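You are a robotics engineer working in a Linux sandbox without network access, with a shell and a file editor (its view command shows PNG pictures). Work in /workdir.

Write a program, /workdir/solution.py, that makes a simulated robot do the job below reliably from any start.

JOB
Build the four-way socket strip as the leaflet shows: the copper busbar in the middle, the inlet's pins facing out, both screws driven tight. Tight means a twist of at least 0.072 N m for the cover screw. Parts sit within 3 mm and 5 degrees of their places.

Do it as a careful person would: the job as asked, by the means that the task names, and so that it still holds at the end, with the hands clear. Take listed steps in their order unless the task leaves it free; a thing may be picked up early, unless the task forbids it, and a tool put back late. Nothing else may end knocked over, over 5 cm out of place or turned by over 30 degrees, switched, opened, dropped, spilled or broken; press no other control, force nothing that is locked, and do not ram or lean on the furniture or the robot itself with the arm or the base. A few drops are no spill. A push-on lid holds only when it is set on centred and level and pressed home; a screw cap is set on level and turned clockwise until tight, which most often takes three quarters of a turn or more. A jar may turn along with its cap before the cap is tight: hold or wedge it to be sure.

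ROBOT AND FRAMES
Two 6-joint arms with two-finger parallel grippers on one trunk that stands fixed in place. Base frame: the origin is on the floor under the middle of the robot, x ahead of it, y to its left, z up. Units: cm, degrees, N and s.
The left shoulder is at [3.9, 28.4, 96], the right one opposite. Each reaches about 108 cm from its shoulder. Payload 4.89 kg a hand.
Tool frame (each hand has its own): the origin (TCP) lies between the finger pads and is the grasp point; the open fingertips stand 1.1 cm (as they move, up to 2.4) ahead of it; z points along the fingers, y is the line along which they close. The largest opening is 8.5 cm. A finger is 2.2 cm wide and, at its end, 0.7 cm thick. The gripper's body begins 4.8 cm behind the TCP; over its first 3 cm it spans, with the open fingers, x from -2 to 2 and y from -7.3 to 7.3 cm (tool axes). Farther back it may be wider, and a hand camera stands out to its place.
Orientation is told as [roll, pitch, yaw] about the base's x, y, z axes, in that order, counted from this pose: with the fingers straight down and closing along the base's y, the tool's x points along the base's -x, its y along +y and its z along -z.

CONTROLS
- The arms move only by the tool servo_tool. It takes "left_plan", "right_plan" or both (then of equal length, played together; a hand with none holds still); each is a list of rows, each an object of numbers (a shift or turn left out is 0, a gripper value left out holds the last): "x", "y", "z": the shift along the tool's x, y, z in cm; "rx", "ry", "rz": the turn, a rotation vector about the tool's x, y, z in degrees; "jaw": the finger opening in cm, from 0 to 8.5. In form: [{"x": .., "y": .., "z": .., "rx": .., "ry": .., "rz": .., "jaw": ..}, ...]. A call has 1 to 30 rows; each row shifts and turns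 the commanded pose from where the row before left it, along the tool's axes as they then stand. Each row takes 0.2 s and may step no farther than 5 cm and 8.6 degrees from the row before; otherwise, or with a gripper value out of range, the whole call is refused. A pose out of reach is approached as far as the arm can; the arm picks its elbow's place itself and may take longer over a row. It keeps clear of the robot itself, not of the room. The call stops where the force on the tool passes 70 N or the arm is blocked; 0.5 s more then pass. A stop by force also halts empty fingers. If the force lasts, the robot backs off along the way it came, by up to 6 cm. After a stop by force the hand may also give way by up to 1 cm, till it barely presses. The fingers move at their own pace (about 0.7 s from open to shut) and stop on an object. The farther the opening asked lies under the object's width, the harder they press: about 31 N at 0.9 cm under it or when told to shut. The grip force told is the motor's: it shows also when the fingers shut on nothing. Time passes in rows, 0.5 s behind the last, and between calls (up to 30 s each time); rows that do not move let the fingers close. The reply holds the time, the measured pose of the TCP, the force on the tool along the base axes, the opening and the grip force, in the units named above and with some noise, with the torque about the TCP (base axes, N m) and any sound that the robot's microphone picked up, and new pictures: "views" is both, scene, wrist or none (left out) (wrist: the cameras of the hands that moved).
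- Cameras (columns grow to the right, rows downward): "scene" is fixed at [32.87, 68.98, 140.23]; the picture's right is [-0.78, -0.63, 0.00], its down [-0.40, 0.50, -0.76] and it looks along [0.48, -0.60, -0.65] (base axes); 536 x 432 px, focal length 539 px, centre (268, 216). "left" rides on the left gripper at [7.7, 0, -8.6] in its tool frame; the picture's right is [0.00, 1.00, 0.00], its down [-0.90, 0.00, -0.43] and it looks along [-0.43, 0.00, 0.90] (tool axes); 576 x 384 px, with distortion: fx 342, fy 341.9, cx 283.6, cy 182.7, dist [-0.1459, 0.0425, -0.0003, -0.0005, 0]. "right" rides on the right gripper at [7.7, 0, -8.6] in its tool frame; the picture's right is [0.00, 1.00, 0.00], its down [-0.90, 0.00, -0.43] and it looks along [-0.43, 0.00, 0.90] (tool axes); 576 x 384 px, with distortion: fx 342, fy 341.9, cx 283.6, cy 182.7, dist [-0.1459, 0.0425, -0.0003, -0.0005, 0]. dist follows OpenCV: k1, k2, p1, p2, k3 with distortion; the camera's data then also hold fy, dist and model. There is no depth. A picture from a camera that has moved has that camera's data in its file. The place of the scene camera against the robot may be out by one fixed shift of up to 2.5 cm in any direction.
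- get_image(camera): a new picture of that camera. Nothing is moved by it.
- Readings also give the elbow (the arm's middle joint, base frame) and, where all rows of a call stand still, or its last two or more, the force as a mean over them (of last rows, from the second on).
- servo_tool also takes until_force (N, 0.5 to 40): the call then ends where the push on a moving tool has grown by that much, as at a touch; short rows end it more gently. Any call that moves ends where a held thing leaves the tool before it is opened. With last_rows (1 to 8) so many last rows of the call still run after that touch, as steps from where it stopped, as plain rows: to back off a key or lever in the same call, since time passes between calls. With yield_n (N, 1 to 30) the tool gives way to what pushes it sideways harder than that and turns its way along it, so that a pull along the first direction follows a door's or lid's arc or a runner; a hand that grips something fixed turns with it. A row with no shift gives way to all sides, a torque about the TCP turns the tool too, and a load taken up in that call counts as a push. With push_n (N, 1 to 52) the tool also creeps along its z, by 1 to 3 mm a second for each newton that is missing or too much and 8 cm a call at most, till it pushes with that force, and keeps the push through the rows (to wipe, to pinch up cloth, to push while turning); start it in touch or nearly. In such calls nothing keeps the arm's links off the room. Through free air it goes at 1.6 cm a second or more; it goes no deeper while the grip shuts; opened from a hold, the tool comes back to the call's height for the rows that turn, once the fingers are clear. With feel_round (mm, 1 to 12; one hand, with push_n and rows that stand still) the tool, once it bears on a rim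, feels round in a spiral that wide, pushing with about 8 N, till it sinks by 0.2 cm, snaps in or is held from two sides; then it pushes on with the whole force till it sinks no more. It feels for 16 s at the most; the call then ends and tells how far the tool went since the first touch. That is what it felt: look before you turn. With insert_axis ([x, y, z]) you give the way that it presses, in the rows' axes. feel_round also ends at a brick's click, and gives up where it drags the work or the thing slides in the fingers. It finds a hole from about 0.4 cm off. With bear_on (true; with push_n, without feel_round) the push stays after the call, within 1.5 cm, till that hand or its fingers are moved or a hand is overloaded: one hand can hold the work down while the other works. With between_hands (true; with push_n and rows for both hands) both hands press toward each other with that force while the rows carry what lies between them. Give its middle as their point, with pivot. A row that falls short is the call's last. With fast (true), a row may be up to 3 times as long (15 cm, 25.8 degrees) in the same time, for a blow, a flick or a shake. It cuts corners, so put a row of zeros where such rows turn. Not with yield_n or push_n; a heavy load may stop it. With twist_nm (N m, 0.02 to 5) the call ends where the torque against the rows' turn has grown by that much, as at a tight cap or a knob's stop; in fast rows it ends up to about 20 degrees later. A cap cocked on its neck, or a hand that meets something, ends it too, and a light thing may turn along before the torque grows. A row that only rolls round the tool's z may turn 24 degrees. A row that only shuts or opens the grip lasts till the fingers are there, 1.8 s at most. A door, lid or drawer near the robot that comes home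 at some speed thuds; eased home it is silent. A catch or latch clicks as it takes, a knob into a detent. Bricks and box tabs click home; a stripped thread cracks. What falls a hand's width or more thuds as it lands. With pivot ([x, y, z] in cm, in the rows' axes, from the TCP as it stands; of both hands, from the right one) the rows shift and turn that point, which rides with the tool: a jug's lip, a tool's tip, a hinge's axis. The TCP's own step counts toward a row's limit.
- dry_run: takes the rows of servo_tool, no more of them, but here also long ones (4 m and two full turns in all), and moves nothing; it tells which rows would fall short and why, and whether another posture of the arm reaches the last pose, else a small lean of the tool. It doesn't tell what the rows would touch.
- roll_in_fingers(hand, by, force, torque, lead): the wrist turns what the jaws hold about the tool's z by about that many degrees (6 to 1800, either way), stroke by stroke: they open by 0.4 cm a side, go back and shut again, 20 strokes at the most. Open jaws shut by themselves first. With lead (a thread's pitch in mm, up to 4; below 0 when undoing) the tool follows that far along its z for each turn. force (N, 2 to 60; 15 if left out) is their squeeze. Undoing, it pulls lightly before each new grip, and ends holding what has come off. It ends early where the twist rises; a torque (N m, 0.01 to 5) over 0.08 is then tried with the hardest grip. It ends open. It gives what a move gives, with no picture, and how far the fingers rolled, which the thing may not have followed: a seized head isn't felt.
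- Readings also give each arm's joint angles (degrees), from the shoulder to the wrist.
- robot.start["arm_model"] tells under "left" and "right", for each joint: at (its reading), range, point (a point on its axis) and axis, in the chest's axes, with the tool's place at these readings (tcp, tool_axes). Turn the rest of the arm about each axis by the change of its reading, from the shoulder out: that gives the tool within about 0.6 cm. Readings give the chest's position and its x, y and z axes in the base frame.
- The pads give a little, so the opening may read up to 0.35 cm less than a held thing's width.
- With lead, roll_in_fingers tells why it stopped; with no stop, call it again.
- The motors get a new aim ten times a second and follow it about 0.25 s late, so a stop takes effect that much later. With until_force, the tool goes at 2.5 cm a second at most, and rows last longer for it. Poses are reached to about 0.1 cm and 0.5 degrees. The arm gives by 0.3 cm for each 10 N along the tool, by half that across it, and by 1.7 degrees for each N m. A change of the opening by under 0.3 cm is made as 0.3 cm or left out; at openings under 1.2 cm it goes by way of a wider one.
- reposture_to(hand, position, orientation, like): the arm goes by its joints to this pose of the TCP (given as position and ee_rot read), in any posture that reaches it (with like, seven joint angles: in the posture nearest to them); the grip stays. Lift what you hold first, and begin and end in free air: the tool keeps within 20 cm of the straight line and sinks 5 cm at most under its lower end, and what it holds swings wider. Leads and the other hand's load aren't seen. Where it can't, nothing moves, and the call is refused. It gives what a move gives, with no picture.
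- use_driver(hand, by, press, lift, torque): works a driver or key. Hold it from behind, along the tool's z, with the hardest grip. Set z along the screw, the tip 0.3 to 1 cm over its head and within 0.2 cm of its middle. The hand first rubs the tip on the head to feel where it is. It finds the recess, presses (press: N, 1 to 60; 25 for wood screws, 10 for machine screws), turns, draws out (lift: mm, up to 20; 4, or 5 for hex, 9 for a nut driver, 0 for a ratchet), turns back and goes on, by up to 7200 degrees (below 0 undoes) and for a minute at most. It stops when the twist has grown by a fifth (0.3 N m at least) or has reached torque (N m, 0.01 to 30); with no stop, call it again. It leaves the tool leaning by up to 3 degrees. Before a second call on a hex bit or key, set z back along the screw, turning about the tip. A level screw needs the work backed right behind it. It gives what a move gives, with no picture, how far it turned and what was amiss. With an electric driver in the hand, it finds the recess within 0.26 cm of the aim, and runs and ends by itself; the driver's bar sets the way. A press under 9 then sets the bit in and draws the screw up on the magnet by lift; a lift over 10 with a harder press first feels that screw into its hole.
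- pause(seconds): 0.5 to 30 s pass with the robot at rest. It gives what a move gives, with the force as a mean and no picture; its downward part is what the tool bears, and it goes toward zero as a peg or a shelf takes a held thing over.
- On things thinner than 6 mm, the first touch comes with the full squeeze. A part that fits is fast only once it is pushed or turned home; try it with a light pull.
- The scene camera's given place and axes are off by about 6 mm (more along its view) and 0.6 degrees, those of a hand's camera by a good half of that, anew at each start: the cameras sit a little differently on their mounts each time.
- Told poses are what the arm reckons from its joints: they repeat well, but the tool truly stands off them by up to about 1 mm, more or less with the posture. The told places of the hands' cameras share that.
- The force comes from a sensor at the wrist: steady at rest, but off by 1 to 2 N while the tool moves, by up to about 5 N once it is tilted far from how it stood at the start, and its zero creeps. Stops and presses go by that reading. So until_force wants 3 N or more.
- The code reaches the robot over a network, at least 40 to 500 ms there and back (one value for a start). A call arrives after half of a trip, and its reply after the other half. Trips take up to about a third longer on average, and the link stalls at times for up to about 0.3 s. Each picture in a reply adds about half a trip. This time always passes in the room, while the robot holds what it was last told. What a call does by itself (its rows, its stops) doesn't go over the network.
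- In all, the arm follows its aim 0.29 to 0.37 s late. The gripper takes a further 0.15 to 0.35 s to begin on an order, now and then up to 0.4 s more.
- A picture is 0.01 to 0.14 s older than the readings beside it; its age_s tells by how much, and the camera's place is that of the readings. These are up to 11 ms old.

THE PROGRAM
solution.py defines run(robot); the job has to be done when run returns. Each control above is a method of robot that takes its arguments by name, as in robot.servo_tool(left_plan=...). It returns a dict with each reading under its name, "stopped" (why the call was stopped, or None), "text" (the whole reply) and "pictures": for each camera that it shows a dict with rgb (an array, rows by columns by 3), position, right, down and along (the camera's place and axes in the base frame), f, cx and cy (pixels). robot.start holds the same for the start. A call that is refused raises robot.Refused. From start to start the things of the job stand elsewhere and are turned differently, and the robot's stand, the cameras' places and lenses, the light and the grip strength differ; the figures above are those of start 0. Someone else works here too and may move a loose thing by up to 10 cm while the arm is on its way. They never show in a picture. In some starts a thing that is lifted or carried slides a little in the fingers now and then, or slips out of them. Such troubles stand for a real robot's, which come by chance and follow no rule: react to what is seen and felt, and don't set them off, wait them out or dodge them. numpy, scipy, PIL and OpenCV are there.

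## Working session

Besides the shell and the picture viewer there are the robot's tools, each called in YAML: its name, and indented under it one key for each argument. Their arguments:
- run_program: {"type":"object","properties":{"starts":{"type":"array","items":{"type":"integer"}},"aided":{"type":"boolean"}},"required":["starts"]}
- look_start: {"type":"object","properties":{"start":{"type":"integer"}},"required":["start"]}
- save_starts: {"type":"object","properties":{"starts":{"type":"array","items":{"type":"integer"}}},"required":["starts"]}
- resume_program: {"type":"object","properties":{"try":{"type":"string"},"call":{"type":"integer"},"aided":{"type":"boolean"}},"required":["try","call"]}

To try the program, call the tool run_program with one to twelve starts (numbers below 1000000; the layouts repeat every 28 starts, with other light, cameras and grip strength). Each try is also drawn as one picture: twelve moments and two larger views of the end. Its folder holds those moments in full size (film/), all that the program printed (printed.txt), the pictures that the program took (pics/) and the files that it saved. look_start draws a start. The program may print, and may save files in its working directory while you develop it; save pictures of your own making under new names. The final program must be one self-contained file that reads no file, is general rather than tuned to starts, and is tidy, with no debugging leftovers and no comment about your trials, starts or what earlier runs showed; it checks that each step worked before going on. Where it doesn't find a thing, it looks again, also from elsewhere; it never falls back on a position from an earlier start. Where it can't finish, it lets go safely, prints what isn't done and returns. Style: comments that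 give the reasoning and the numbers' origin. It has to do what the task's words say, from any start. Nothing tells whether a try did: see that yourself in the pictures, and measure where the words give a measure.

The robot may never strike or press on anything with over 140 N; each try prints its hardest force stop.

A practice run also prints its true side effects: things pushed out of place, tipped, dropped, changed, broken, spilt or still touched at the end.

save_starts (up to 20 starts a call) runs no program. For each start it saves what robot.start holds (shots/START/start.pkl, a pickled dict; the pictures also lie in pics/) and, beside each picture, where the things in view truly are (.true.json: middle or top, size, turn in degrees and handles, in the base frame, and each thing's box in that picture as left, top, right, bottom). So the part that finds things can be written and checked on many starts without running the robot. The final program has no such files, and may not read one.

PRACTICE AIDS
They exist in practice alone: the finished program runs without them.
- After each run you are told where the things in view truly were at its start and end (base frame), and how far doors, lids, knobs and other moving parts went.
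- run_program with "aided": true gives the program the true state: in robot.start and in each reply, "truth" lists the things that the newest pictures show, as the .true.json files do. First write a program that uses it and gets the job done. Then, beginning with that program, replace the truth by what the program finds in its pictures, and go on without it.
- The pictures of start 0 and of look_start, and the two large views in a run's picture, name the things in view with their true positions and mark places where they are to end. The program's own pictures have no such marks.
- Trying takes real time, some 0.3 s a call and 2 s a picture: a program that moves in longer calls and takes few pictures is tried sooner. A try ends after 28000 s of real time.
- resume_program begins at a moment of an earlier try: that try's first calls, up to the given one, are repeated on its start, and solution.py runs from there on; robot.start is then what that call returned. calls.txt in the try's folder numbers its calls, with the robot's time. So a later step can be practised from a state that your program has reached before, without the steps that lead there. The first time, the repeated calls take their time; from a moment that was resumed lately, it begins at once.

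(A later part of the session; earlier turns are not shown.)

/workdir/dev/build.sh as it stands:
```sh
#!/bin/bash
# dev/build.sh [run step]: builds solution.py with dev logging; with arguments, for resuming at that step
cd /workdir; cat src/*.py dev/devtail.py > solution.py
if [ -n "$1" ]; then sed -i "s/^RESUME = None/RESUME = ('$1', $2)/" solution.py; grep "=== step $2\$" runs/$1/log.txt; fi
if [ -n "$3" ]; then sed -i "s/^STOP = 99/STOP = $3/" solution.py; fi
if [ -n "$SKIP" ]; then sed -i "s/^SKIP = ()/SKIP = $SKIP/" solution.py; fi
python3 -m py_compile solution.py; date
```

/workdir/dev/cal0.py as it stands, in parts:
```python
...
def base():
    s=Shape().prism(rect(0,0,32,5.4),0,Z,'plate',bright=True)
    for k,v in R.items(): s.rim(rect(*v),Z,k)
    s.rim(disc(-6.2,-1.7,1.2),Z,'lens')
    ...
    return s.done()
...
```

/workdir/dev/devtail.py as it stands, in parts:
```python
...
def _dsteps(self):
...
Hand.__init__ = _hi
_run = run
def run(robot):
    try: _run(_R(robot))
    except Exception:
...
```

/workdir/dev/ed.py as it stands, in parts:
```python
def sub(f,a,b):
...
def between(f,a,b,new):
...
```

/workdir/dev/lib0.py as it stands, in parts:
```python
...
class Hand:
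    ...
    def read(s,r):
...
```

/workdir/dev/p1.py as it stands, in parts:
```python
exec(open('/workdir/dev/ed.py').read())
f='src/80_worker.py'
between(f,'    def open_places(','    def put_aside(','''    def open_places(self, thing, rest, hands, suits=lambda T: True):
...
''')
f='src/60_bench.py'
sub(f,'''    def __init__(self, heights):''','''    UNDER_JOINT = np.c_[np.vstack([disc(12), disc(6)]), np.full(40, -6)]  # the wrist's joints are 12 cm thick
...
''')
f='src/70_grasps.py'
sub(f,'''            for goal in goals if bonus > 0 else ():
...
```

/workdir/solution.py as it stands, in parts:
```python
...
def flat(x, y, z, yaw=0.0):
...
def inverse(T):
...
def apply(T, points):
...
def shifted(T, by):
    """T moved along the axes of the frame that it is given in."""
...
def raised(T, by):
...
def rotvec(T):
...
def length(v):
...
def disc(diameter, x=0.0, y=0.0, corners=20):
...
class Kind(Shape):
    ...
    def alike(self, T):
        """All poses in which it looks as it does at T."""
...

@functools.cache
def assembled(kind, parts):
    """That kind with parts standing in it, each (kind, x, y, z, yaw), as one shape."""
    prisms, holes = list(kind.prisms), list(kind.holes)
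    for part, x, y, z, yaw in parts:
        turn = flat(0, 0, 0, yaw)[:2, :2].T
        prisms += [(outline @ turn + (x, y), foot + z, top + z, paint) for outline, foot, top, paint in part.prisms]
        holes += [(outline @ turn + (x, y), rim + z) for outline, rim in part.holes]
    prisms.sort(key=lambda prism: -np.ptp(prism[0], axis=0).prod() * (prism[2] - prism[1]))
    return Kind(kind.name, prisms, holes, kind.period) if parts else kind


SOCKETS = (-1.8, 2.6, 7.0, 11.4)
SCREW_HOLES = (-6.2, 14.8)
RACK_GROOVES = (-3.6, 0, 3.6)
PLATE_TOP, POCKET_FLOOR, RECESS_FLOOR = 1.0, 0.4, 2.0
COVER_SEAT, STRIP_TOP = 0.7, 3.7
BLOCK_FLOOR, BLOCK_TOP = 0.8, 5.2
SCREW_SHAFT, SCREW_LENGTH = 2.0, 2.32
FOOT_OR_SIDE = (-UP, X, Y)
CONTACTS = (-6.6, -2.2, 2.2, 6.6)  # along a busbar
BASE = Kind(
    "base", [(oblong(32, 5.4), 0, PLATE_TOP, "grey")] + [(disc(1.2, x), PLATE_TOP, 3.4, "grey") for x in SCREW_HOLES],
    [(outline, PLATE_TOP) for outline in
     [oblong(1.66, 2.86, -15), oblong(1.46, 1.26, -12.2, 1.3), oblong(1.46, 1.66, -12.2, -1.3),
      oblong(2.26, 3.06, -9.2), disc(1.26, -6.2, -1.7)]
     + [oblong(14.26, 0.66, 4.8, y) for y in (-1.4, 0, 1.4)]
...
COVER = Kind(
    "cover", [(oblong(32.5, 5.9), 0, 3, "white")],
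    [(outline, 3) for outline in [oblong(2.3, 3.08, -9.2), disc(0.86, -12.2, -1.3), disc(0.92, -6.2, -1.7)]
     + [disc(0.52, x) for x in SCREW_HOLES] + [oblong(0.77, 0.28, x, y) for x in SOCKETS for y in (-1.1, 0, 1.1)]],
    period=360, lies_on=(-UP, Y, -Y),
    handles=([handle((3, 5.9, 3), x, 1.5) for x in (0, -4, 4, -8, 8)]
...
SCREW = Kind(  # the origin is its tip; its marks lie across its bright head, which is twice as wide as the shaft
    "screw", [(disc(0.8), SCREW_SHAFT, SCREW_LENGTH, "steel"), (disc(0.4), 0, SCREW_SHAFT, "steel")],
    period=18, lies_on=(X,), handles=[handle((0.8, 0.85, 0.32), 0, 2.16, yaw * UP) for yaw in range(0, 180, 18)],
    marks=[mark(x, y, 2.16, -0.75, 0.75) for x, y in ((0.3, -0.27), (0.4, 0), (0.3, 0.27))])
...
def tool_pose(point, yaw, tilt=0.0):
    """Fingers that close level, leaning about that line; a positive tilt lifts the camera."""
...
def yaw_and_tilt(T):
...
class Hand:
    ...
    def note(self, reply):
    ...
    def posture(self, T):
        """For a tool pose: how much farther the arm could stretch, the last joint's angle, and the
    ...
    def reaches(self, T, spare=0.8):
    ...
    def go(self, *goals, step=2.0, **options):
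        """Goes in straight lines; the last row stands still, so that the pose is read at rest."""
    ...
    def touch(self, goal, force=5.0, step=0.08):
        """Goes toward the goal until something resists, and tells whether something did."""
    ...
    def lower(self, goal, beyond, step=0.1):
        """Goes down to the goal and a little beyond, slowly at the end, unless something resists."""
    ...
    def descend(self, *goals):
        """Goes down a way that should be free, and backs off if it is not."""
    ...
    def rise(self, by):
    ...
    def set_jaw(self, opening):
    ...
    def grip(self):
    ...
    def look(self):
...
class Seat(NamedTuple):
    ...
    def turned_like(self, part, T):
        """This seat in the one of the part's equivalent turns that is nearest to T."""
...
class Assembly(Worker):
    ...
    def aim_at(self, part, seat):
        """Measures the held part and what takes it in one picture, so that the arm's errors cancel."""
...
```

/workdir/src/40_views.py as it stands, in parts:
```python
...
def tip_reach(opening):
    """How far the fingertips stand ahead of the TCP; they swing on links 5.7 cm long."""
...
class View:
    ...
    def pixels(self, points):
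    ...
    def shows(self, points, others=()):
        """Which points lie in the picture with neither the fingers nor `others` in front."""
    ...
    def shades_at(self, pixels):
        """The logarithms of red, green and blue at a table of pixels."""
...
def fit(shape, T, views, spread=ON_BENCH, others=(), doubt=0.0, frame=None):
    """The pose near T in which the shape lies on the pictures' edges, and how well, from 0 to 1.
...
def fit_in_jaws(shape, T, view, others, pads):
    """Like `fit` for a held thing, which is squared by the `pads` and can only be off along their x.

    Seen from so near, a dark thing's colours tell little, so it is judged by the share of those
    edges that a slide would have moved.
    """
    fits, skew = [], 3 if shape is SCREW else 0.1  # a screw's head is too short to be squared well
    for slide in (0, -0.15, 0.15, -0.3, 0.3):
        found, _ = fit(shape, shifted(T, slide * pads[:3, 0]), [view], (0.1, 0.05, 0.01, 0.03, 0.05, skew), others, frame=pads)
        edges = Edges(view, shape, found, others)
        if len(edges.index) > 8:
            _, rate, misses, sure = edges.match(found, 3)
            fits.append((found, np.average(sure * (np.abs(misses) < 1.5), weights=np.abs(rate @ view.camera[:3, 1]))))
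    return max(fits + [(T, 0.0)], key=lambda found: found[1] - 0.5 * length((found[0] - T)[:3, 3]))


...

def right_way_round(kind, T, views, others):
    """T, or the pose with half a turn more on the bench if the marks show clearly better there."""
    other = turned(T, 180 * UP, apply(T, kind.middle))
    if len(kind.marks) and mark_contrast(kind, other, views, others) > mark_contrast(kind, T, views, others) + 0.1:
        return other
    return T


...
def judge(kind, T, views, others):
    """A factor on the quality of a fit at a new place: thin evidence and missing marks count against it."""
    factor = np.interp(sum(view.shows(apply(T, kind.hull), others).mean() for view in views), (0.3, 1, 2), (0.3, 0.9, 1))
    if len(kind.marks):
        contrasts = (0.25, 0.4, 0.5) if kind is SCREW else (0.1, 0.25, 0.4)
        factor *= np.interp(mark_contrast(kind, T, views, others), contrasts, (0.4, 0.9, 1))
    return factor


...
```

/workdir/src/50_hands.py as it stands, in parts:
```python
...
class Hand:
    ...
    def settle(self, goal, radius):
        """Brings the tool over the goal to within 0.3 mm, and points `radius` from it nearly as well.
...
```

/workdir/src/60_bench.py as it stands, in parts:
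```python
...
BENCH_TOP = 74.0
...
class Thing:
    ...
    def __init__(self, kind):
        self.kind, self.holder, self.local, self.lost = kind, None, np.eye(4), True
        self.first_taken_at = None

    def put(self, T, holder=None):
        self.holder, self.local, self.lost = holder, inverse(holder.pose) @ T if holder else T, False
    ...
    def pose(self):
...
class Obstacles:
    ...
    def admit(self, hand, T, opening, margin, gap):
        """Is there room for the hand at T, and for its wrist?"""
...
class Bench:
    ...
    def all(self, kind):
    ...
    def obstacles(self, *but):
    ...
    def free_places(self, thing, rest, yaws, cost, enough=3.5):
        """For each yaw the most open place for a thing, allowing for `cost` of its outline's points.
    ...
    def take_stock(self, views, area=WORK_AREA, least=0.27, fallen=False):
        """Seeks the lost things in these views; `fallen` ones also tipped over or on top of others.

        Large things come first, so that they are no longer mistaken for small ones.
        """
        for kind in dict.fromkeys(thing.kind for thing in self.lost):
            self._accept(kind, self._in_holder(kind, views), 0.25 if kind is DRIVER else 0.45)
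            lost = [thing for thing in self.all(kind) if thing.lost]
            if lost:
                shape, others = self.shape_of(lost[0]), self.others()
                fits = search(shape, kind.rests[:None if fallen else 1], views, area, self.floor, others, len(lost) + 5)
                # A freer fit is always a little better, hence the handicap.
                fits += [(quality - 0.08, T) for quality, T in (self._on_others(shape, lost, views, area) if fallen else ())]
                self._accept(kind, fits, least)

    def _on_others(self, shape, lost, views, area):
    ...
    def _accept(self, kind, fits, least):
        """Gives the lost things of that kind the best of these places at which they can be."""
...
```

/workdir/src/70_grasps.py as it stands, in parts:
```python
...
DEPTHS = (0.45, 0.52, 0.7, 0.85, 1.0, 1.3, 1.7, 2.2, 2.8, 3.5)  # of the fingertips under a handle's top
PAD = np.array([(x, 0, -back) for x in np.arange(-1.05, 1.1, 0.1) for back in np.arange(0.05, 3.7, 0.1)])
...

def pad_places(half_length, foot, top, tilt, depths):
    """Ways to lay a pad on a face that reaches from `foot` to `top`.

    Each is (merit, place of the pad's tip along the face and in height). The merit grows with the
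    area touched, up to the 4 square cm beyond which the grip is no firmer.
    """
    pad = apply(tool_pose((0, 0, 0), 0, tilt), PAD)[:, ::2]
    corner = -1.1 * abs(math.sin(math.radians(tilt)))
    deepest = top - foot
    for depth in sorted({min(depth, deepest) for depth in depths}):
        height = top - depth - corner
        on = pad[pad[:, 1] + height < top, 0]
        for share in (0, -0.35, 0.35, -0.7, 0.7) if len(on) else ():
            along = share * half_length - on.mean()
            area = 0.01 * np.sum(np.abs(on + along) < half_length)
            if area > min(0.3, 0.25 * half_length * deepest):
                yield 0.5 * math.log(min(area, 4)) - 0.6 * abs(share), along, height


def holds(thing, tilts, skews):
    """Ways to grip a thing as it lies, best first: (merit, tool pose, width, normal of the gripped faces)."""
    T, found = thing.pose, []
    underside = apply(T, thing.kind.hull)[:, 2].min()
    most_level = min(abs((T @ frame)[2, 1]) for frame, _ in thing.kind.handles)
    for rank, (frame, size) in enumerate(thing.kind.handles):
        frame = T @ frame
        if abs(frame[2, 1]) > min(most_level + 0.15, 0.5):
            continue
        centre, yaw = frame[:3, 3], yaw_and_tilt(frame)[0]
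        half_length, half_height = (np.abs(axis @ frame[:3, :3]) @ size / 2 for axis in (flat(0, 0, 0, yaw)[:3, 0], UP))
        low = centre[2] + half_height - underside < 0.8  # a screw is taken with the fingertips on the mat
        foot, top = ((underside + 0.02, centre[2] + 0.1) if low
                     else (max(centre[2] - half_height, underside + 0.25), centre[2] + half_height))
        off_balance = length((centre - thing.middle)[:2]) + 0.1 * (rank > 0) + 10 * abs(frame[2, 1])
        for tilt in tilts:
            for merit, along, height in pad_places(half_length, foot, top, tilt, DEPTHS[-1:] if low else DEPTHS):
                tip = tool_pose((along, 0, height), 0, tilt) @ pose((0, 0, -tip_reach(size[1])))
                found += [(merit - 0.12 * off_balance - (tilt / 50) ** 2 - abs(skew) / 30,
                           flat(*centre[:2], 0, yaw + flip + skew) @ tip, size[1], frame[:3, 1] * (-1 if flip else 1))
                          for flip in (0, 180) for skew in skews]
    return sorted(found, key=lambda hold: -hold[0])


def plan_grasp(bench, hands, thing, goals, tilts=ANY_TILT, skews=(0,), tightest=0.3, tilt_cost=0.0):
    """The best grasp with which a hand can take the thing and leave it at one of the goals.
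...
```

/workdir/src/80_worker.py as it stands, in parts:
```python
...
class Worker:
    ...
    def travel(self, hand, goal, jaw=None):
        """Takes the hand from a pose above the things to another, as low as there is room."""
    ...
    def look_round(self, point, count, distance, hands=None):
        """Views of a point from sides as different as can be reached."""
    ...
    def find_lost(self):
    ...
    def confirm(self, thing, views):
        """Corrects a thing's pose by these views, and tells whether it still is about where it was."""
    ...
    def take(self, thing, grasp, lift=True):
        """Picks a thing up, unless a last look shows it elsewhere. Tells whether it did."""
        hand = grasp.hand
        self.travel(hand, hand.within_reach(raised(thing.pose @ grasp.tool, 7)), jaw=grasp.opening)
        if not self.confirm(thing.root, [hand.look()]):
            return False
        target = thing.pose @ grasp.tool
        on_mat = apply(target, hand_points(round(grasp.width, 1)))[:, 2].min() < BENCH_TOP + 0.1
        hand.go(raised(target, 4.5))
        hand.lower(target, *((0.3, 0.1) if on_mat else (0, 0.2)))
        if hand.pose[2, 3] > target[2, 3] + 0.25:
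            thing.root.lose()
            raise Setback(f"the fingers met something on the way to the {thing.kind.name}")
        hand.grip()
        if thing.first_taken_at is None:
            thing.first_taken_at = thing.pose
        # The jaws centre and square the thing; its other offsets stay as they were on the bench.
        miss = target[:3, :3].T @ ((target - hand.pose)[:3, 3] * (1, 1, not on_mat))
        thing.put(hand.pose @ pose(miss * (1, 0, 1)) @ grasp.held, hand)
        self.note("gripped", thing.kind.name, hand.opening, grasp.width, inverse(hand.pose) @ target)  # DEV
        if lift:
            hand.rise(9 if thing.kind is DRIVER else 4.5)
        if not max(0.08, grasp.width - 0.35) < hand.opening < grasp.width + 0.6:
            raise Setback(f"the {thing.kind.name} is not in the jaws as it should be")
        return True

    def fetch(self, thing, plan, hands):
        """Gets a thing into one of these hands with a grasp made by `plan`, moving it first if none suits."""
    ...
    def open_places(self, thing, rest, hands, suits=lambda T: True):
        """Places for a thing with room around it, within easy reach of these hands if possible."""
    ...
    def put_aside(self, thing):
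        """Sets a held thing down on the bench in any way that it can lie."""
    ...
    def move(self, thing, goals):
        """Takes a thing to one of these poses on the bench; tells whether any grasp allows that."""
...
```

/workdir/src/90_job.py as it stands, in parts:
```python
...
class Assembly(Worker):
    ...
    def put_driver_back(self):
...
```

```bash
cd /workdir && export OMP_NUM_THREADS=1 OPENBLAS_NUM_THREADS=1 && cp -r src tmp/src_ctx7a
cat > /tmp/p.py <<'EOF'
exec(open('/workdir/dev/ed.py').read())
sub('src/40_views.py','''    factor = np.interp(sum(view.shows(apply(T, kind.hull), others).mean() for view in views), (0.3, 1, 2), (0.3, 0.9, 1))
''','''    shown = sum(view.shows(apply(T, kind.points[::7]), others).mean() for view in views)
    factor = np.interp(shown, (0.3, 1, 2), (0.3, 0.9, 1))
''')
sub('src/40_views.py','''def right_way_round(''','''def find_head(hole, views):
    """Seeks a screw's head over a hole in the cover, as a circle that is darker than the white around it.

    Gives the middle of the head's underside in the hole's frame, and how plainly it shows, from 0 to 1.
    """
    places = np.mgrid[-0.9:0.91:0.06, -0.9:0.91:0.06, -0.2:1.6:0.06].reshape(3, -1).T
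    circle, plain = disc(2, corners=24), 0
    for view in views:
        middles = view.pixels(apply(hole, places))[:, None]
        radius = 0.44 * view.picture["f"] / length((view.camera - hole)[:3, 3])
        inside, outside = (view.shades_at(middles + (radius + step) * circle).mean(2) for step in (-1.5, 1.5))
        plain += np.sqrt(np.clip((outside - inside) / 0.3, 0, 1)).mean(1) / len(views)
    return places[np.argmax(plain)], plain.max()


def right_way_round(''')
sub('src/40_views.py','''    fits, skew = [], 3 if shape is SCREW else 0.1  # a screw's head is too short to be squared well
    for slide in (0, -0.15, 0.15, -0.3, 0.3):
        found, _ = fit(shape, shifted(T, slide * pads[:3, 0]), [view], (0.1, 0.05, 0.01, 0.03, 0.05, skew), others, frame=pads)
''','''    fits, slides, spread = [], (0, -0.15, 0.15, -0.3, 0.3), (0.1, 0.05, 0.01, 0.03, 0.05, 0.1)
    if shape is SCREW:  # its head is too short to be squared well, and a slide along its length does no harm
        slides, spread = (0,), (0.02, 0.05, 0.01, 0.03, 0.05, 3)
    for slide in slides:
        found, _ = fit(shape, shifted(T, slide * pads[:3, 0]), [view], spread, others, frame=pads)
''')
sub('src/60_bench.py','''        self.first_taken_at = None
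''','''        self.first_taken_at = None
        self.missed_with = []  # tool poses at which it escaped the jaws
''')
sub('src/60_bench.py','''                self._accept(kind, fits, least)
''','''                # The leaflet has long white edges and grey drawings, so more is asked of the cover and the base.
                self._accept(kind, fits, max(least, 0.42) if kind in (BASE, COVER) else least)
''')
between('src/70_grasps.py','''        for tilt in tilts:
            for merit''','''    return sorted(found''','''        for tilt, flip, skew in itertools.product(tilts, (0, 180), skews):
            lean = tool_pose((0, 0, 0), yaw + flip + skew, tilt)
            missed = sum(length(rotvec(inverse(lean) @ tool)) < 12 for tool in thing.missed_with)
            # Jaws that come askew meet the thing while they are wider open, and so stand higher.
            first_met = min(8.5, (size[1] + 2.2 * math.sin(math.radians(abs(skew)))) / math.cos(math.radians(skew)))
            depths = DEPTHS[-1:] if low else [d for d in DEPTHS if d > 0.44 + tip_reach(size[1]) - tip_reach(first_met)]
            for merit, along, height in pad_places(round(half_length, 2), round(top - foot, 2), tilt, tuple(depths)):
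                tip = tool_pose((along, 0, top + height), 0, tilt) @ pose((0, 0, -tip_reach(size[1])))
                found.append((merit - 0.12 * off_balance - (tilt / 50) ** 2 - abs(skew) / 30 - missed,
                              flat(*centre[:2], 0, yaw + flip + skew) @ tip, size[1], frame[:3, 1] * (-1 if flip else 1)))
''')
between('src/70_grasps.py','''def pad_places(''','''def holds(''','''@functools.cache
def pad_places(half_length, deepest, tilt, depths):
    """Ways to lay a pad on a face that it may go down by `deepest`.

    Each is (merit, place of the pad's tip along the face and in height over its top). The merit
    grows with the area touched, up to the 4 square cm beyond which the grip is no firmer.
    """
    pad, places = apply(tool_pose((0, 0, 0), 0, tilt), PAD)[:, ::2], []
    for depth in sorted({min(depth, deepest) for depth in depths}):
        height = 1.1 * abs(math.sin(math.radians(tilt))) - depth
        on = pad[pad[:, 1] + height < 0, 0]
        for share in (0, -0.35, 0.35, -0.7, 0.7) if len(on) else ():
            along = share * half_length - on.mean()
            area = 0.01 * np.sum(np.abs(on + along) < half_length)
            if area > min(0.3, 0.25 * half_length * deepest):
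                places.append((0.5 * math.log(min(area, 4)) - 0.6 * abs(share), along, height))
    return places


''')
sub('src/80_worker.py','''        hand.go(raised(target, 4.5))
''','''        thing.missed_with.append(target)  # until it proves good
        hand.go(raised(target, 4.5))
''')
sub('src/80_worker.py','''is not in the jaws as it should be")
''','''is not in the jaws as it should be")
        thing.missed_with.clear()
''')
sub('dev/devtail.py','''_run = run
''','''#EXP
_run = run
''')
sub('dev/build.sh','python3 -m py_compile','if [ -n "$EXP" ]; then sed -i "/^#EXP/r $EXP" solution.py; fi\npython3 -m py_compile')
EOF
python3 /tmp/p.py; cat > dev/e8.py <<'EOF'
def _exp_steps(self):
    _dsteps(self)
    def grips():
        s = self.bench.all(SCREW)[1]; hand = self.hands[1]
        self.move(s, self.open_places(s, SCREW.rests[0], [hand])[:18]) if False else None
        self.move(s, [flat(72, -48, BENCH_TOP, 0) @ SCREW.rests[0]] if False else [T for _, P in self.bench.free_places(s, SCREW.rests[0], [0, 90], lambda p: 0.5*np.maximum(length(p.mean(2)-hand.shoulder[:2])-72, 0), 8) for T in SCREW.alike(P)])
        for tilt, toward, off in [(15,1,None),(15,1,.2),(15,-1,.2),(15,-1,None),(25,1,None),(25,-1,None),(25,1,.1),(25,-1,.1),(35,1,None),(35,-1,None),(45,1,None),(45,-1,None),(8,1,None),(0,1,None)]:
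            try:
                self.travel(hand, tool_pose(s.middle + (0, 0, 10), yaw_and_tilt(hand.pose)[0]), jaw=2.9)
                if not self.confirm(s, [hand.look()]): pass
                axis = s.pose[:3, 2]; yaw0 = math.degrees(math.atan2(axis[1], axis[0])); head = apply(s.pose, (0, 0, 2.16))
                opts = []
                for yaw, t in ((yaw0, tilt*toward), (yaw0+180, -tilt*toward)):
                    _, along, height = max(pad_places(0.2, 0.5, t, (3.5,)))
                    if off is not None: along = np.sign(along) * (1.1*math.cos(math.radians(t)) - off)
                    T = flat(*head[:2], 0, yaw) @ tool_pose((along, 0, BENCH_TOP + .5 + height), 0, t) @ pose((0, 0, -tip_reach(.85)))
                    if hand.reaches(T) and self.bench.obstacles(s).admit(hand, T, 2.9, .3, 0): opts.append((abs(hand.posture(T)[1]), along, t, T))
                if not opts: self.note('no', tilt, toward); continue
                _, along, t, T = min(opts, key=lambda o: o[0])
                self.travel(hand, raised(T, 4.5), jaw=2.9); hand.lower(T, .3, .1); a = (hand.pose - T)[:3, 3]; hand.look()
                hand.grip(); hand.look(); self.note('GRIP', t, toward, off, 'along', along, 'touch', a, 'after', (hand.pose - T)[:3, 3], hand.opening, hand.force)
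                hand.set_jaw(2.9); hand.rise(6)
            except Setback as e: self.note('SB', e); hand.set_jaw(2.9); hand.rise(5); self.find_lost()
    def pecks():
        part = self.bench.all(SCREW)[0]; seat = Seat(self.base, pose((SCREW_HOLES[1], 0, STRIP_TOP)), 0)
        grasp = self.fetch(part, lambda: plan_grasp(self.bench, self.hands, part, part.kind.alike(raised(seat.pose, -.6)), (60, 55), tightest=0, tilt_cost=0.02), self.hands)
        seat = seat.turned_like(part, grasp.goal); hand = grasp.hand
        goal = lambda h=0: raised(seat.pose @ inverse(part.local), h)
        self.travel(hand, goal(4)); self.aim_at(part, seat); hand.descend(goal(1.6), goal(.6)); self.aim_at(part, seat)
        F = flat(0, 0, 0, yaw_and_tilt(goal())[0])[:3, :3]
        for dx, dy in sorted(itertools.product(np.arange(-3, 4)*.07, np.arange(-2, 3)*.07), key=lambda o: length(o)):
            G = shifted(goal(), F @ (dx, dy, 0))
            hand.go(raised(hand.pose, 1.6), raised(G, 1.3), raised(G, .3), step=.6); m = F.T @ (hand.pose - goal())[:3, 3]
            hand.touch(raised(hand.pose, -1.6), 4); e = F.T @ (hand.pose - goal())[:3, 3]
            self.note('PECK', np.array([dx, dy]), m[:2], e)
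        hand.rise(1.5); self.aim_at(part, seat)
        self.put_aside(part)
    return [('g', grips), ('p', pecks)]
Assembly.steps = _exp_steps
Assembly.attempt = lambda self, step: step()
EOF
EXP=dev/e8.py dev/build.sh 023_start4 18
```

```text
226s c70 p25 === step 18
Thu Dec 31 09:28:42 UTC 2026
```

resume_program:
  try: "023_start4"
  call: 70

```text
start 4: the program ran to its end; ended at 768 s after 247 calls; force stops 0; side effects: none; picture: runs/024_start4/film.png
truly, at the start (base frame, cm): strip base middle [72.0, -17.7, 75.7], turned -91.0 degrees; brass busbar middle [59.0, 19.2, 74.8], turned 94.0 degrees; copper busbar middle [73.5, 12.9, 75.2], turned -89.0 degrees; brass busbar middle [69.9, 12.8, 75.2], turned -89.0 degrees; socket insert middle [83.6, 5.1, 75.1], turned 29.0 degrees; safety shutter middle [58.8, -17.6, 74.5], turned -25.0 degrees; socket insert middle [83.7, 16.3, 75.1], turned 0.0 degrees; safety shutter middle [64.3, -9.9, 74.5], turned 69.0 degrees; socket insert middle [68.3, 31.3, 75.1], turned -155.0 degrees; safety shutter middle [95.3, -41.7, 74.5], turned -58.0 degrees; socket insert middle [90.1, 17.6, 75.1], turned -88.0 degrees; safety shutter middle [62.9, -36.2, 74.5], turned -95.0 degrees; power inlet middle [64.4, -27.0, 75.2], turned 178.0 degrees; overload cutout middle [67.1, -39.6, 75.8], turned -146.0 degrees; surge block middle [77.5, -54.8, 75.1], turned 4.0 degrees; rocker unit middle [67.4, -50.8, 75.9], turned 101.0 degrees
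truly, at the end (base frame, cm): strip base middle [72.0, -17.7, 75.7], turned -92.0 degrees; brass busbar middle [59.0, 19.2, 74.8], turned 94.0 degrees; copper busbar middle [73.5, 12.9, 75.2], turned -89.0 degrees; brass busbar middle [69.9, 12.8, 75.2], turned -89.0 degrees; socket insert middle [83.6, 5.1, 75.1], turned 29.0 degrees; safety shutter middle [58.8, -17.6, 74.5], turned -25.0 degrees; socket insert middle [83.7, 16.3, 75.1], turned 0.0 degrees; safety shutter middle [64.3, -9.9, 74.5], turned 69.0 degrees; socket insert middle [68.3, 31.3, 75.1], turned -155.0 degrees; safety shutter middle [95.3, -41.7, 74.5], turned -58.0 degrees; socket insert middle [90.1, 17.6, 75.1], turned -88.0 degrees; safety shutter middle [62.9, -36.2, 74.5], turned -95.0 degrees; power inlet middle [64.4, -27.0, 75.2], turned 178.0 degrees; overload cutout middle [67.1, -39.6, 75.8], turned -146.0 degrees; surge block middle [77.5, -54.8, 75.1], turned 4.0 degrees; rocker unit middle [67.4, -50.8, 75.9], turned 101.0 degrees
end 767.8 317 71
```

```bash
cd /workdir; grep -v "confirm screw" runs/024_start4/log.txt | cut -c1-200 | sed 's/^[0-9]*s c[0-9]* //'
```

```text
p25 move screw right tool[-2.23, -0.0, 2.38] open 2.9 goal[68.0, -61.0, 76.6] yt[-0.0, 0.0] False
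p26 gripped screw 0.87 0.85 [-0.02 0.06 0.00 | -0.2 -0.2 0.2]
p26 set down -0.01
p29 GRIP 15 1 None along -0.50 touch [-0.03, -0.01, -0.08] after [0.02, 0.0, -0.02] 0.87 [-0.5, -0.1, 5.6]
p32 GRIP 15 1 0.20 along -0.86 touch [-0.02, 0.0, -0.09] after [-0.03, 0.0, -0.03] 0.93 [0.0, -0.1, 2.3]
p35 GRIP -15 -1 0.20 along 0.86 touch [-0.04, -0.03, -0.1] after [-0.05, -0.02, -0.05] 0.87 [0.6, 0.0, 1.4]
p38 GRIP -15 -1 None along 0.50 touch [-0.04, -0.01, -0.09] after [-0.05, -0.01, -0.04] 0.87 [0.8, 0.7, 1.9]
p41 GRIP 25 1 None along -0.71 touch [0.01, 0.04, -0.08] after [0.04, 0.03, -0.04] 0.87 [-0.2, -0.5, 4.1]
p44 GRIP -25 -1 None along 0.71 touch [0.06, -0.03, -0.11] after [0.07, -0.04, -0.05] 0.87 [0.3, -0.9, 1.8]
p47 GRIP 25 1 0.10 along -0.90 touch [0.01, 0.02, -0.09] after [0.01, 0.06, -0.02] 0.93 [-0.2, 0.6, 2.8]
p50 GRIP -25 -1 0.10 along 0.90 touch [-0.01, -0.04, -0.11] after [-0.02, -0.03, -0.07] 0.87 [0.7, 0.2, 1.8]
p53 GRIP 35 1 None along -0.78 touch [-0.04, 0.05, -0.06] after [-0.03, 0.05, -0.02] 0.93 [-0.7, 0.1, 2.2]
p56 GRIP -35 -1 None along 0.78 touch [0.02, -0.02, -0.12] after [-0.02, -0.08, -0.04] 0.87 [-0.7, -1.1, 5.9]
p57 no 45 1
p60 GRIP -45 -1 None along 0.78 touch [-0.03, -0.01, -0.1] after [-0.06, 0.07, -0.06] 0.87 [0.4, 2.1, 5.0]
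p63 GRIP 8 1 None along -0.20 touch [-0.03, -0.03, -0.09] after [0.0, -0.04, -0.04] 0.87 [0.2, 0.2, 2.1]
p66 GRIP 0 1 None along -0.00 touch [0.0, -0.01, -0.1] after [0.01, -0.01, 0.0] 0.87 [-0.3, 0.8, 2.2]
p66 plan screw None
p66 move screw right tool[-2.23, 0.0, 2.38] open 2.9 goal[63.5, -19.9, 76.6] yt[-120.0, -0.0] False
p67 gripped screw 0.87 0.85 [0.01 -0.05 0.01 | 0.1 0.1 0.3]
p67 set down 0.01
p67 plan screw right tool[-1.99, 0.0, 3.57] open 2.9 goal[72.3, -30.6, 80.7] yt[-109.0, -29.0]
p68 gripped screw 0.87 0.85 [-0.02 0.00 0.01 | -0.1 0.5 0.2]
p69 held screw 0.65 [-0.00 -0.02 0.01 | -0.0 0.0 -0.8]
p69 confirm base 0.91 [-0.04 0.05 -0.00 | 0.0 0.0 0.0] 0.91 0.91
p70 held screw 0.68 [-0.00 -0.01 0.01 | -0.0 0.0 -2.7]
p70 confirm base 0.91 [0.04 -0.04 -0.00 | 0.0 0.0 0.1] 0.91 0.91
p70 PECK [0.0, 0.0] [-0.01, -0.03] [-0.01, -0.01, 0.13]
p70 PECK [-0.07, 0.0] [0.0, 0.02] [-0.0, 0.0, 0.15]
p70 PECK [0.0, -0.07] [-0.06, -0.11] [-0.08, -0.1, -0.93]
p70 PECK [0.0, 0.07] [0.02, 0.07] [0.02, 0.07, 0.15]
p70 PECK [0.07, 0.0] [0.08, -0.01] [0.07, 0.0, 0.14]
p70 PECK [-0.07, -0.07] [-0.12, -0.12] [-0.14, -0.09, -0.92]
p70 PECK [-0.07, 0.07] [-0.05, 0.01] [-0.05, 0.03, 0.13]
p70 PECK [0.07, -0.07] [0.04, -0.08] [0.04, -0.08, 0.13]
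p70 PECK [0.07, 0.07] [0.08, 0.05] [0.06, 0.05, 0.14]
p70 PECK [-0.14, 0.0] [-0.13, 0.0] [-0.1, -0.02, -0.93]
p70 PECK [0.0, -0.14] [0.01, -0.16] [-0.03, -0.19, 0.13]
p70 PECK [0.0, 0.14] [-0.01, 0.15] [-0.01, 0.14, 0.13]
p70 PECK [0.14, 0.0] [0.21, 0.02] [0.19, 0.03, 0.13]
p70 PECK [-0.14, -0.07] [-0.17, -0.13] [-0.19, -0.11, -0.92]
p70 PECK [-0.14, 0.07] [-0.12, 0.04] [-0.1, 0.02, -0.94]
p70 PECK [-0.07, -0.14] [-0.14, -0.14] [-0.15, -0.12, -0.93]
p70 PECK [-0.07, 0.14] [-0.06, 0.09] [-0.05, 0.1, 0.12]
p70 PECK [0.07, -0.14] [0.03, -0.12] [0.0, -0.11, 0.13]
p70 PECK [0.07, 0.14] [0.18, 0.09] [0.13, 0.09, 0.14]
p70 PECK [0.14, -0.07] [0.13, -0.07] [0.13, -0.05, 0.1]
p70 PECK [0.14, 0.07] [0.15, 0.02] [0.12, 0.03, 0.12]
p70 PECK [-0.14, -0.14] [-0.13, -0.13] [-0.16, -0.13, -0.91]
p70 PECK [-0.14, 0.14] [-0.11, 0.11] [-0.11, 0.09, 0.15]
p70 PECK [0.14, -0.14] [0.1, -0.11] [0.1, -0.12, 0.11]
p70 PECK [0.14, 0.14] [0.12, 0.14] [0.12, 0.14, 0.14]
p70 PECK [-0.21, 0.0] [-0.14, -0.04] [-0.15, -0.07, -0.92]
p70 PECK [0.21, 0.0] [0.19, 0.05] [0.2, 0.03, 0.14]
p70 PECK [-0.21, -0.07] [-0.24, -0.09] [-0.25, -0.09, -0.16]
p70 PECK [-0.21, 0.07] [-0.19, 0.08] [-0.2, 0.07, 0.13]
p70 PECK [0.21, -0.07] [0.16, -0.09] [0.14, -0.09, 0.11]
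p70 PECK [0.21, 0.07] [0.28, 0.11] [0.28, 0.09, 0.12]
p70 PECK [-0.21, -0.14] [-0.28, -0.17] [-0.29, -0.17, 0.15]
p70 PECK [-0.21, 0.14] [-0.15, 0.15] [-0.18, 0.15, 0.14]
p70 PECK [0.21, -0.14] [0.23, -0.17] [0.2, -0.2, 0.12]
p70 PECK [0.21, 0.14] [0.24, 0.18] [0.22, 0.18, 0.13]
p71 held screw 0.65 [-0.00 -0.01 0.00 | -0.0 0.0 0.3]
p71 confirm base 0.93 [-0.04 -0.02 -0.00 | 0.0 0.0 -0.2] 0.93 0.93
p71 set down 0.01
```

```bash
cd /workdir && export OMP_NUM_THREADS=1 OPENBLAS_NUM_THREADS=1
sed -i 's/underside < 0.8  # a screw/underside < 0.9  # a screw/' src/70_grasps.py
cat > dev/e9.py <<'EOF'
def _exp_steps(self):
    _dsteps(self)
    def go():
        driver, hand = self.driver, self.driving_hand
        for k, torques in ((0, (0.1, 0.1, 0.1)), (1, (0.05, 0.1, 0.1, 0.13, 0.16, 0.2, 0.25, 0.3, 0.4, 0.55, 0.8))):
            def goal(height):
                poses = [flat(*apply(self.base.pose, (SCREW_HOLES[k], 0, STRIP_TOP + height)), yaw) @ inverse(driver.local) for yaw in range(0, 360, 15)]
                return min(poses, key=lambda T: abs(hand.posture(T)[1]))
            self.travel(hand, goal(4)); view = hand.look(); self.confirm(self.base, [view]); self.note('head', *find_head(self.base.pose @ pose((SCREW_HOLES[k], 0, STRIP_TOP)), [view]))
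            hand.go(goal(1.3), step=0.5); hand.settle(goal(1.3), 10)
            for tq in torques:
                for _ in range(3):
                    r = hand.note(self.robot.use_driver(hand=hand.name, by=3600, press=10, lift=4, torque=tq))
                    self.note('DRV', tq, (inverse(self.base.pose @ pose((SCREW_HOLES[k], 0, STRIP_TOP))) @ driver.pose)[:3, 3], r['turned'], r['stopped'], r[hand.name + '_moment'], hand.force, [k for k in r if not k.startswith(('left', 'right', 'chest'))] if tq == .05 else '')
                    if r['stopped']: break
                if r['stopped'] != 'the twist has grown': break
            hand.rise(3); view = hand.look(); self.confirm(self.base, [view]);  self.note('head', *find_head(self.base.pose @ pose((SCREW_HOLES[k], 0, STRIP_TOP)), [view]))
        self.put_driver_back()
        for k in (0, 1):
            views = self.look_round(apply(self.base.pose, (SCREW_HOLES[k], 0, STRIP_TOP)), 3, 18); self.confirm(self.base, views)
            self.note('head', *find_head(self.base.pose @ pose((SCREW_HOLES[k], 0, STRIP_TOP)), views))
    return [('g', go)]
Assembly.steps = _exp_steps
Assembly.attempt = lambda self, step: step()
EOF
EXP=dev/e9.py dev/build.sh 023_start9 22
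```

```text
1709s c533 p155 === step 22
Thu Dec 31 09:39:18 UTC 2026
```

resume_program:
  try: "023_start9"
  call: 533

```text
start 9: the program ran to its end; ended at 1940 s after 41 calls; force stops 1, the hardest at 74 N; side effects: way rack was pushed out of place; way driver is still touched; picture: runs/025_start9/film.png
truly, at the start (base frame, cm): strip base middle [74.6, -8.1, 75.7], turned -92.0 degrees; brass busbar middle [66.6, 23.5, 75.2], turned -85.0 degrees; copper busbar middle [82.1, 14.6, 74.8], turned 33.0 degrees; brass busbar middle [70.2, 23.8, 75.2], turned -85.0 degrees; socket insert middle [64.6, 4.9, 75.1], turned 34.0 degrees; safety shutter middle [59.1, -19.0, 74.5], turned -175.0 degrees; socket insert middle [90.3, 38.4, 75.1], turned -6.0 degrees; safety shutter middle [99.3, -30.3, 74.5], turned -120.0 degrees; socket insert middle [59.7, 18.0, 75.1], turned 1.0 degrees; safety shutter middle [80.3, -28.9, 74.5], turned 93.0 degrees; socket insert middle [82.1, 25.7, 75.1], turned -164.0 degrees; safety shutter middle [63.0, -36.8, 74.5], turned -122.0 degrees; power inlet middle [71.6, -29.2, 75.2], turned -159.0 degrees; overload cutout middle [65.8, -46.6, 75.8], turned 161.0 degrees; surge block middle [72.8, -41.9, 75.1], turned 57.0 degrees; rocker unit middle [58.8, -31.0, 75.9], turned -166.0 degrees
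truly, at the end (base frame, cm): strip base middle [86.0, -29.2, 75.7], turned 149.0 degrees; brass busbar middle [66.6, 23.5, 75.2], turned -85.0 degrees; copper busbar middle [82.1, 14.6, 74.8], turned 33.0 degrees; brass busbar middle [70.2, 23.8, 75.2], turned -85.0 degrees; socket insert middle [64.6, 4.9, 75.1], turned 34.0 degrees; safety shutter middle [59.1, -19.0, 74.5], turned -175.0 degrees; socket insert middle [90.3, 38.4, 75.1], turned -6.0 degrees; socket insert middle [59.7, 18.0, 75.1], turned 1.0 degrees; socket insert middle [82.1, 25.7, 75.1], turned -164.0 degrees; safety shutter middle [63.0, -36.8, 74.5], turned -122.0 degrees; power inlet middle [71.6, -29.2, 75.2], turned -159.0 degrees; rocker unit middle [58.8, -31.0, 75.9], turned -166.0 degrees; strip cover middle [86.1, -29.2, 76.2], turned 149.0 degrees; cover screw middle [91.3, -32.5, 76.9], turned -91.0 degrees; cover screw middle [73.4, -21.6, 76.9], turned 147.0 degrees; cross screwdriver middle [75.3, -21.2, 87.7], turned -135.0 degrees
, in go
    return self.play(poses[1:] + poses[-1:], **options)
           ~~~~~~~~~^^^^^^^^^^^^^^^^^^^^^^^^^^^^^^^^^^^
  File "solution.py", line 827, in play
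    raise Setback(reply["stopped"])
<run_path>.Setback: stopped in row 2 (left hand): the force on the tool passed its limit at 74 N (the readings are from after the stop) (hand on the other arm); the commanded pose is now the measured one

end 1939.9 574 162
```

```bash
cd /workdir; cut -c1-260 runs/025_start9/log.txt | head -50
```

```text
1716s c535 p156 confirm base 0.95 [0.01 -0.20 -0.00 | -0.0 0.0 -0.8] 0.95 0.95
1716s c535 p156 head [0.12, -0.12, 0.4] 0.91
1750s c542 p156    >> turned: 15.0
1750s c542 p156    >> stopped: the twist has grown
1750s c542 p156 DRV 0.10 [0.01, 0.1, 0.33] 15.00 the twist has grown [0.02, 0.07, -0.01] [0.3, -0.2, 0.1] 
1766s c543 p156    >> turned: 49.0
1766s c543 p156    >> stopped: the twist has grown
1766s c543 p156 DRV 0.10 [0.02, 0.06, 0.32] 49.00 the twist has grown [0.05, 0.09, -0.02] [0.0, -0.6, -0.2] 
1773s c544 p156    >> turned: 3.0
1773s c544 p156    >> stopped: the twist has grown
1773s c544 p156 DRV 0.10 [0.05, 0.06, 0.32] 3.00 the twist has grown [0.12, 0.02, 0.0] [0.5, -1.1, -0.2] 
1776s c546 p157 confirm base 0.96 [0.01 -0.02 -0.00 | -0.0 -0.0 -0.0] 0.96 0.96
1776s c546 p157 head [0.06, -0.0, -0.08] 0.93
1779s c548 p158 confirm base 0.95 [-0.02 -0.03 -0.00 | -0.0 -0.0 -0.0] 0.95 0.95
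1779s c548 p158 head [-0.0, 0.06, -0.2] 0.96
1824s c555 p158    >> turned: 83.0
1824s c555 p158    >> stopped: the twist has grown
1824s c555 p158 DRV 0.05 [-0.06, 0.01, 0.33] 83.00 the twist has grown [-0.03, 0.0, -0.06] [0.0, -0.1, -0.2] ['stopped', 'text', 'time_s', 'turned', 'pictures']
1832s c556 p158    >> turned: 3.0
1832s c556 p158    >> stopped: the twist has grown
1832s c556 p158 DRV 0.10 [-0.08, 0.03, 0.32] 3.00 the twist has grown [0.03, -0.11, -0.01] [-0.2, -0.3, 0.1] 
1840s c557 p158    >> turned: 3.0
1840s c557 p158    >> stopped: the twist has grown
1840s c557 p158 DRV 0.10 [-0.07, 0.01, 0.32] 3.00 the twist has grown [-0.05, 0.09, -0.01] [0.9, 0.1, -0.3] 
1848s c558 p158    >> turned: 3.0
1848s c558 p158    >> stopped: the twist has grown
1848s c558 p158 DRV 0.13 [-0.08, 0.01, 0.33] 3.00 the twist has grown [-0.09, 0.03, -0.01] [0.4, 0.3, 0.3] 
1856s c559 p158    >> turned: 2.0
1856s c559 p158    >> stopped: the twist has grown
1856s c559 p158 DRV 0.16 [-0.07, 0.03, 0.33] 2.00 the twist has grown [-0.04, 0.01, -0.01] [0.2, -0.1, 0.2] 
1863s c560 p158    >> turned: 3.0
1863s c560 p158    >> stopped: the twist has grown
1863s c560 p158 DRV 0.20 [-0.08, 0.02, 0.33] 3.00 the twist has grown [0.12, -0.01, -0.01] [-0.3, -0.8, 0.4] 
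1871s c561 p158    >> turned: 3.0
1871s c561 p158    >> stopped: the twist has grown
1871s c561 p158 DRV 0.25 [-0.28, -0.11, 0.32] 3.00 the twist has grown [0.16, -0.03, -0.17] [0.6, 0.5, -0.1] 
1879s c562 p158    >> turned: 2.0
1879s c562 p158    >> stopped: the twist has grown
1879s c562 p158 DRV 0.30 [-0.47, -0.17, 0.3] 2.00 the twist has grown [0.38, 0.19, -0.01] [-0.6, 0.7, -0.2] 
1897s c563 p158    >> turned: 17.0
1897s c563 p158    >> stopped: the twist has grown
1897s c563 p158 DRV 0.40 [-0.75, -0.23, 0.31] 17.00 the twist has grown [0.04, -0.03, 0.0] [0.3, 0.2, 0.2] 
1905s c564 p158    >> turned: 3.0
1905s c564 p158    >> stopped: the twist has grown
1905s c564 p158 DRV 0.55 [-0.74, -0.22, 0.3] 3.00 the twist has grown [0.02, 0.11, 0.0] [0.7, -0.2, 0.8] 
1917s c565 p158    >> turned: 79.0
1917s c565 p158    >> stopped: the twist has grown
1917s c565 p158 DRV 0.80 [-1.0, -0.15, 0.29] 79.00 the twist has grown [0.03, -0.01, -0.01] [0.0, 0.1, 0.2] 
1920s c567 p159 confirm base 0.10 [0.07 -0.01 0.00 | 0.0 -0.0 0.4] 0.10 0.11
1937s c573 p162 looked for base 0.42 True ['base']
```

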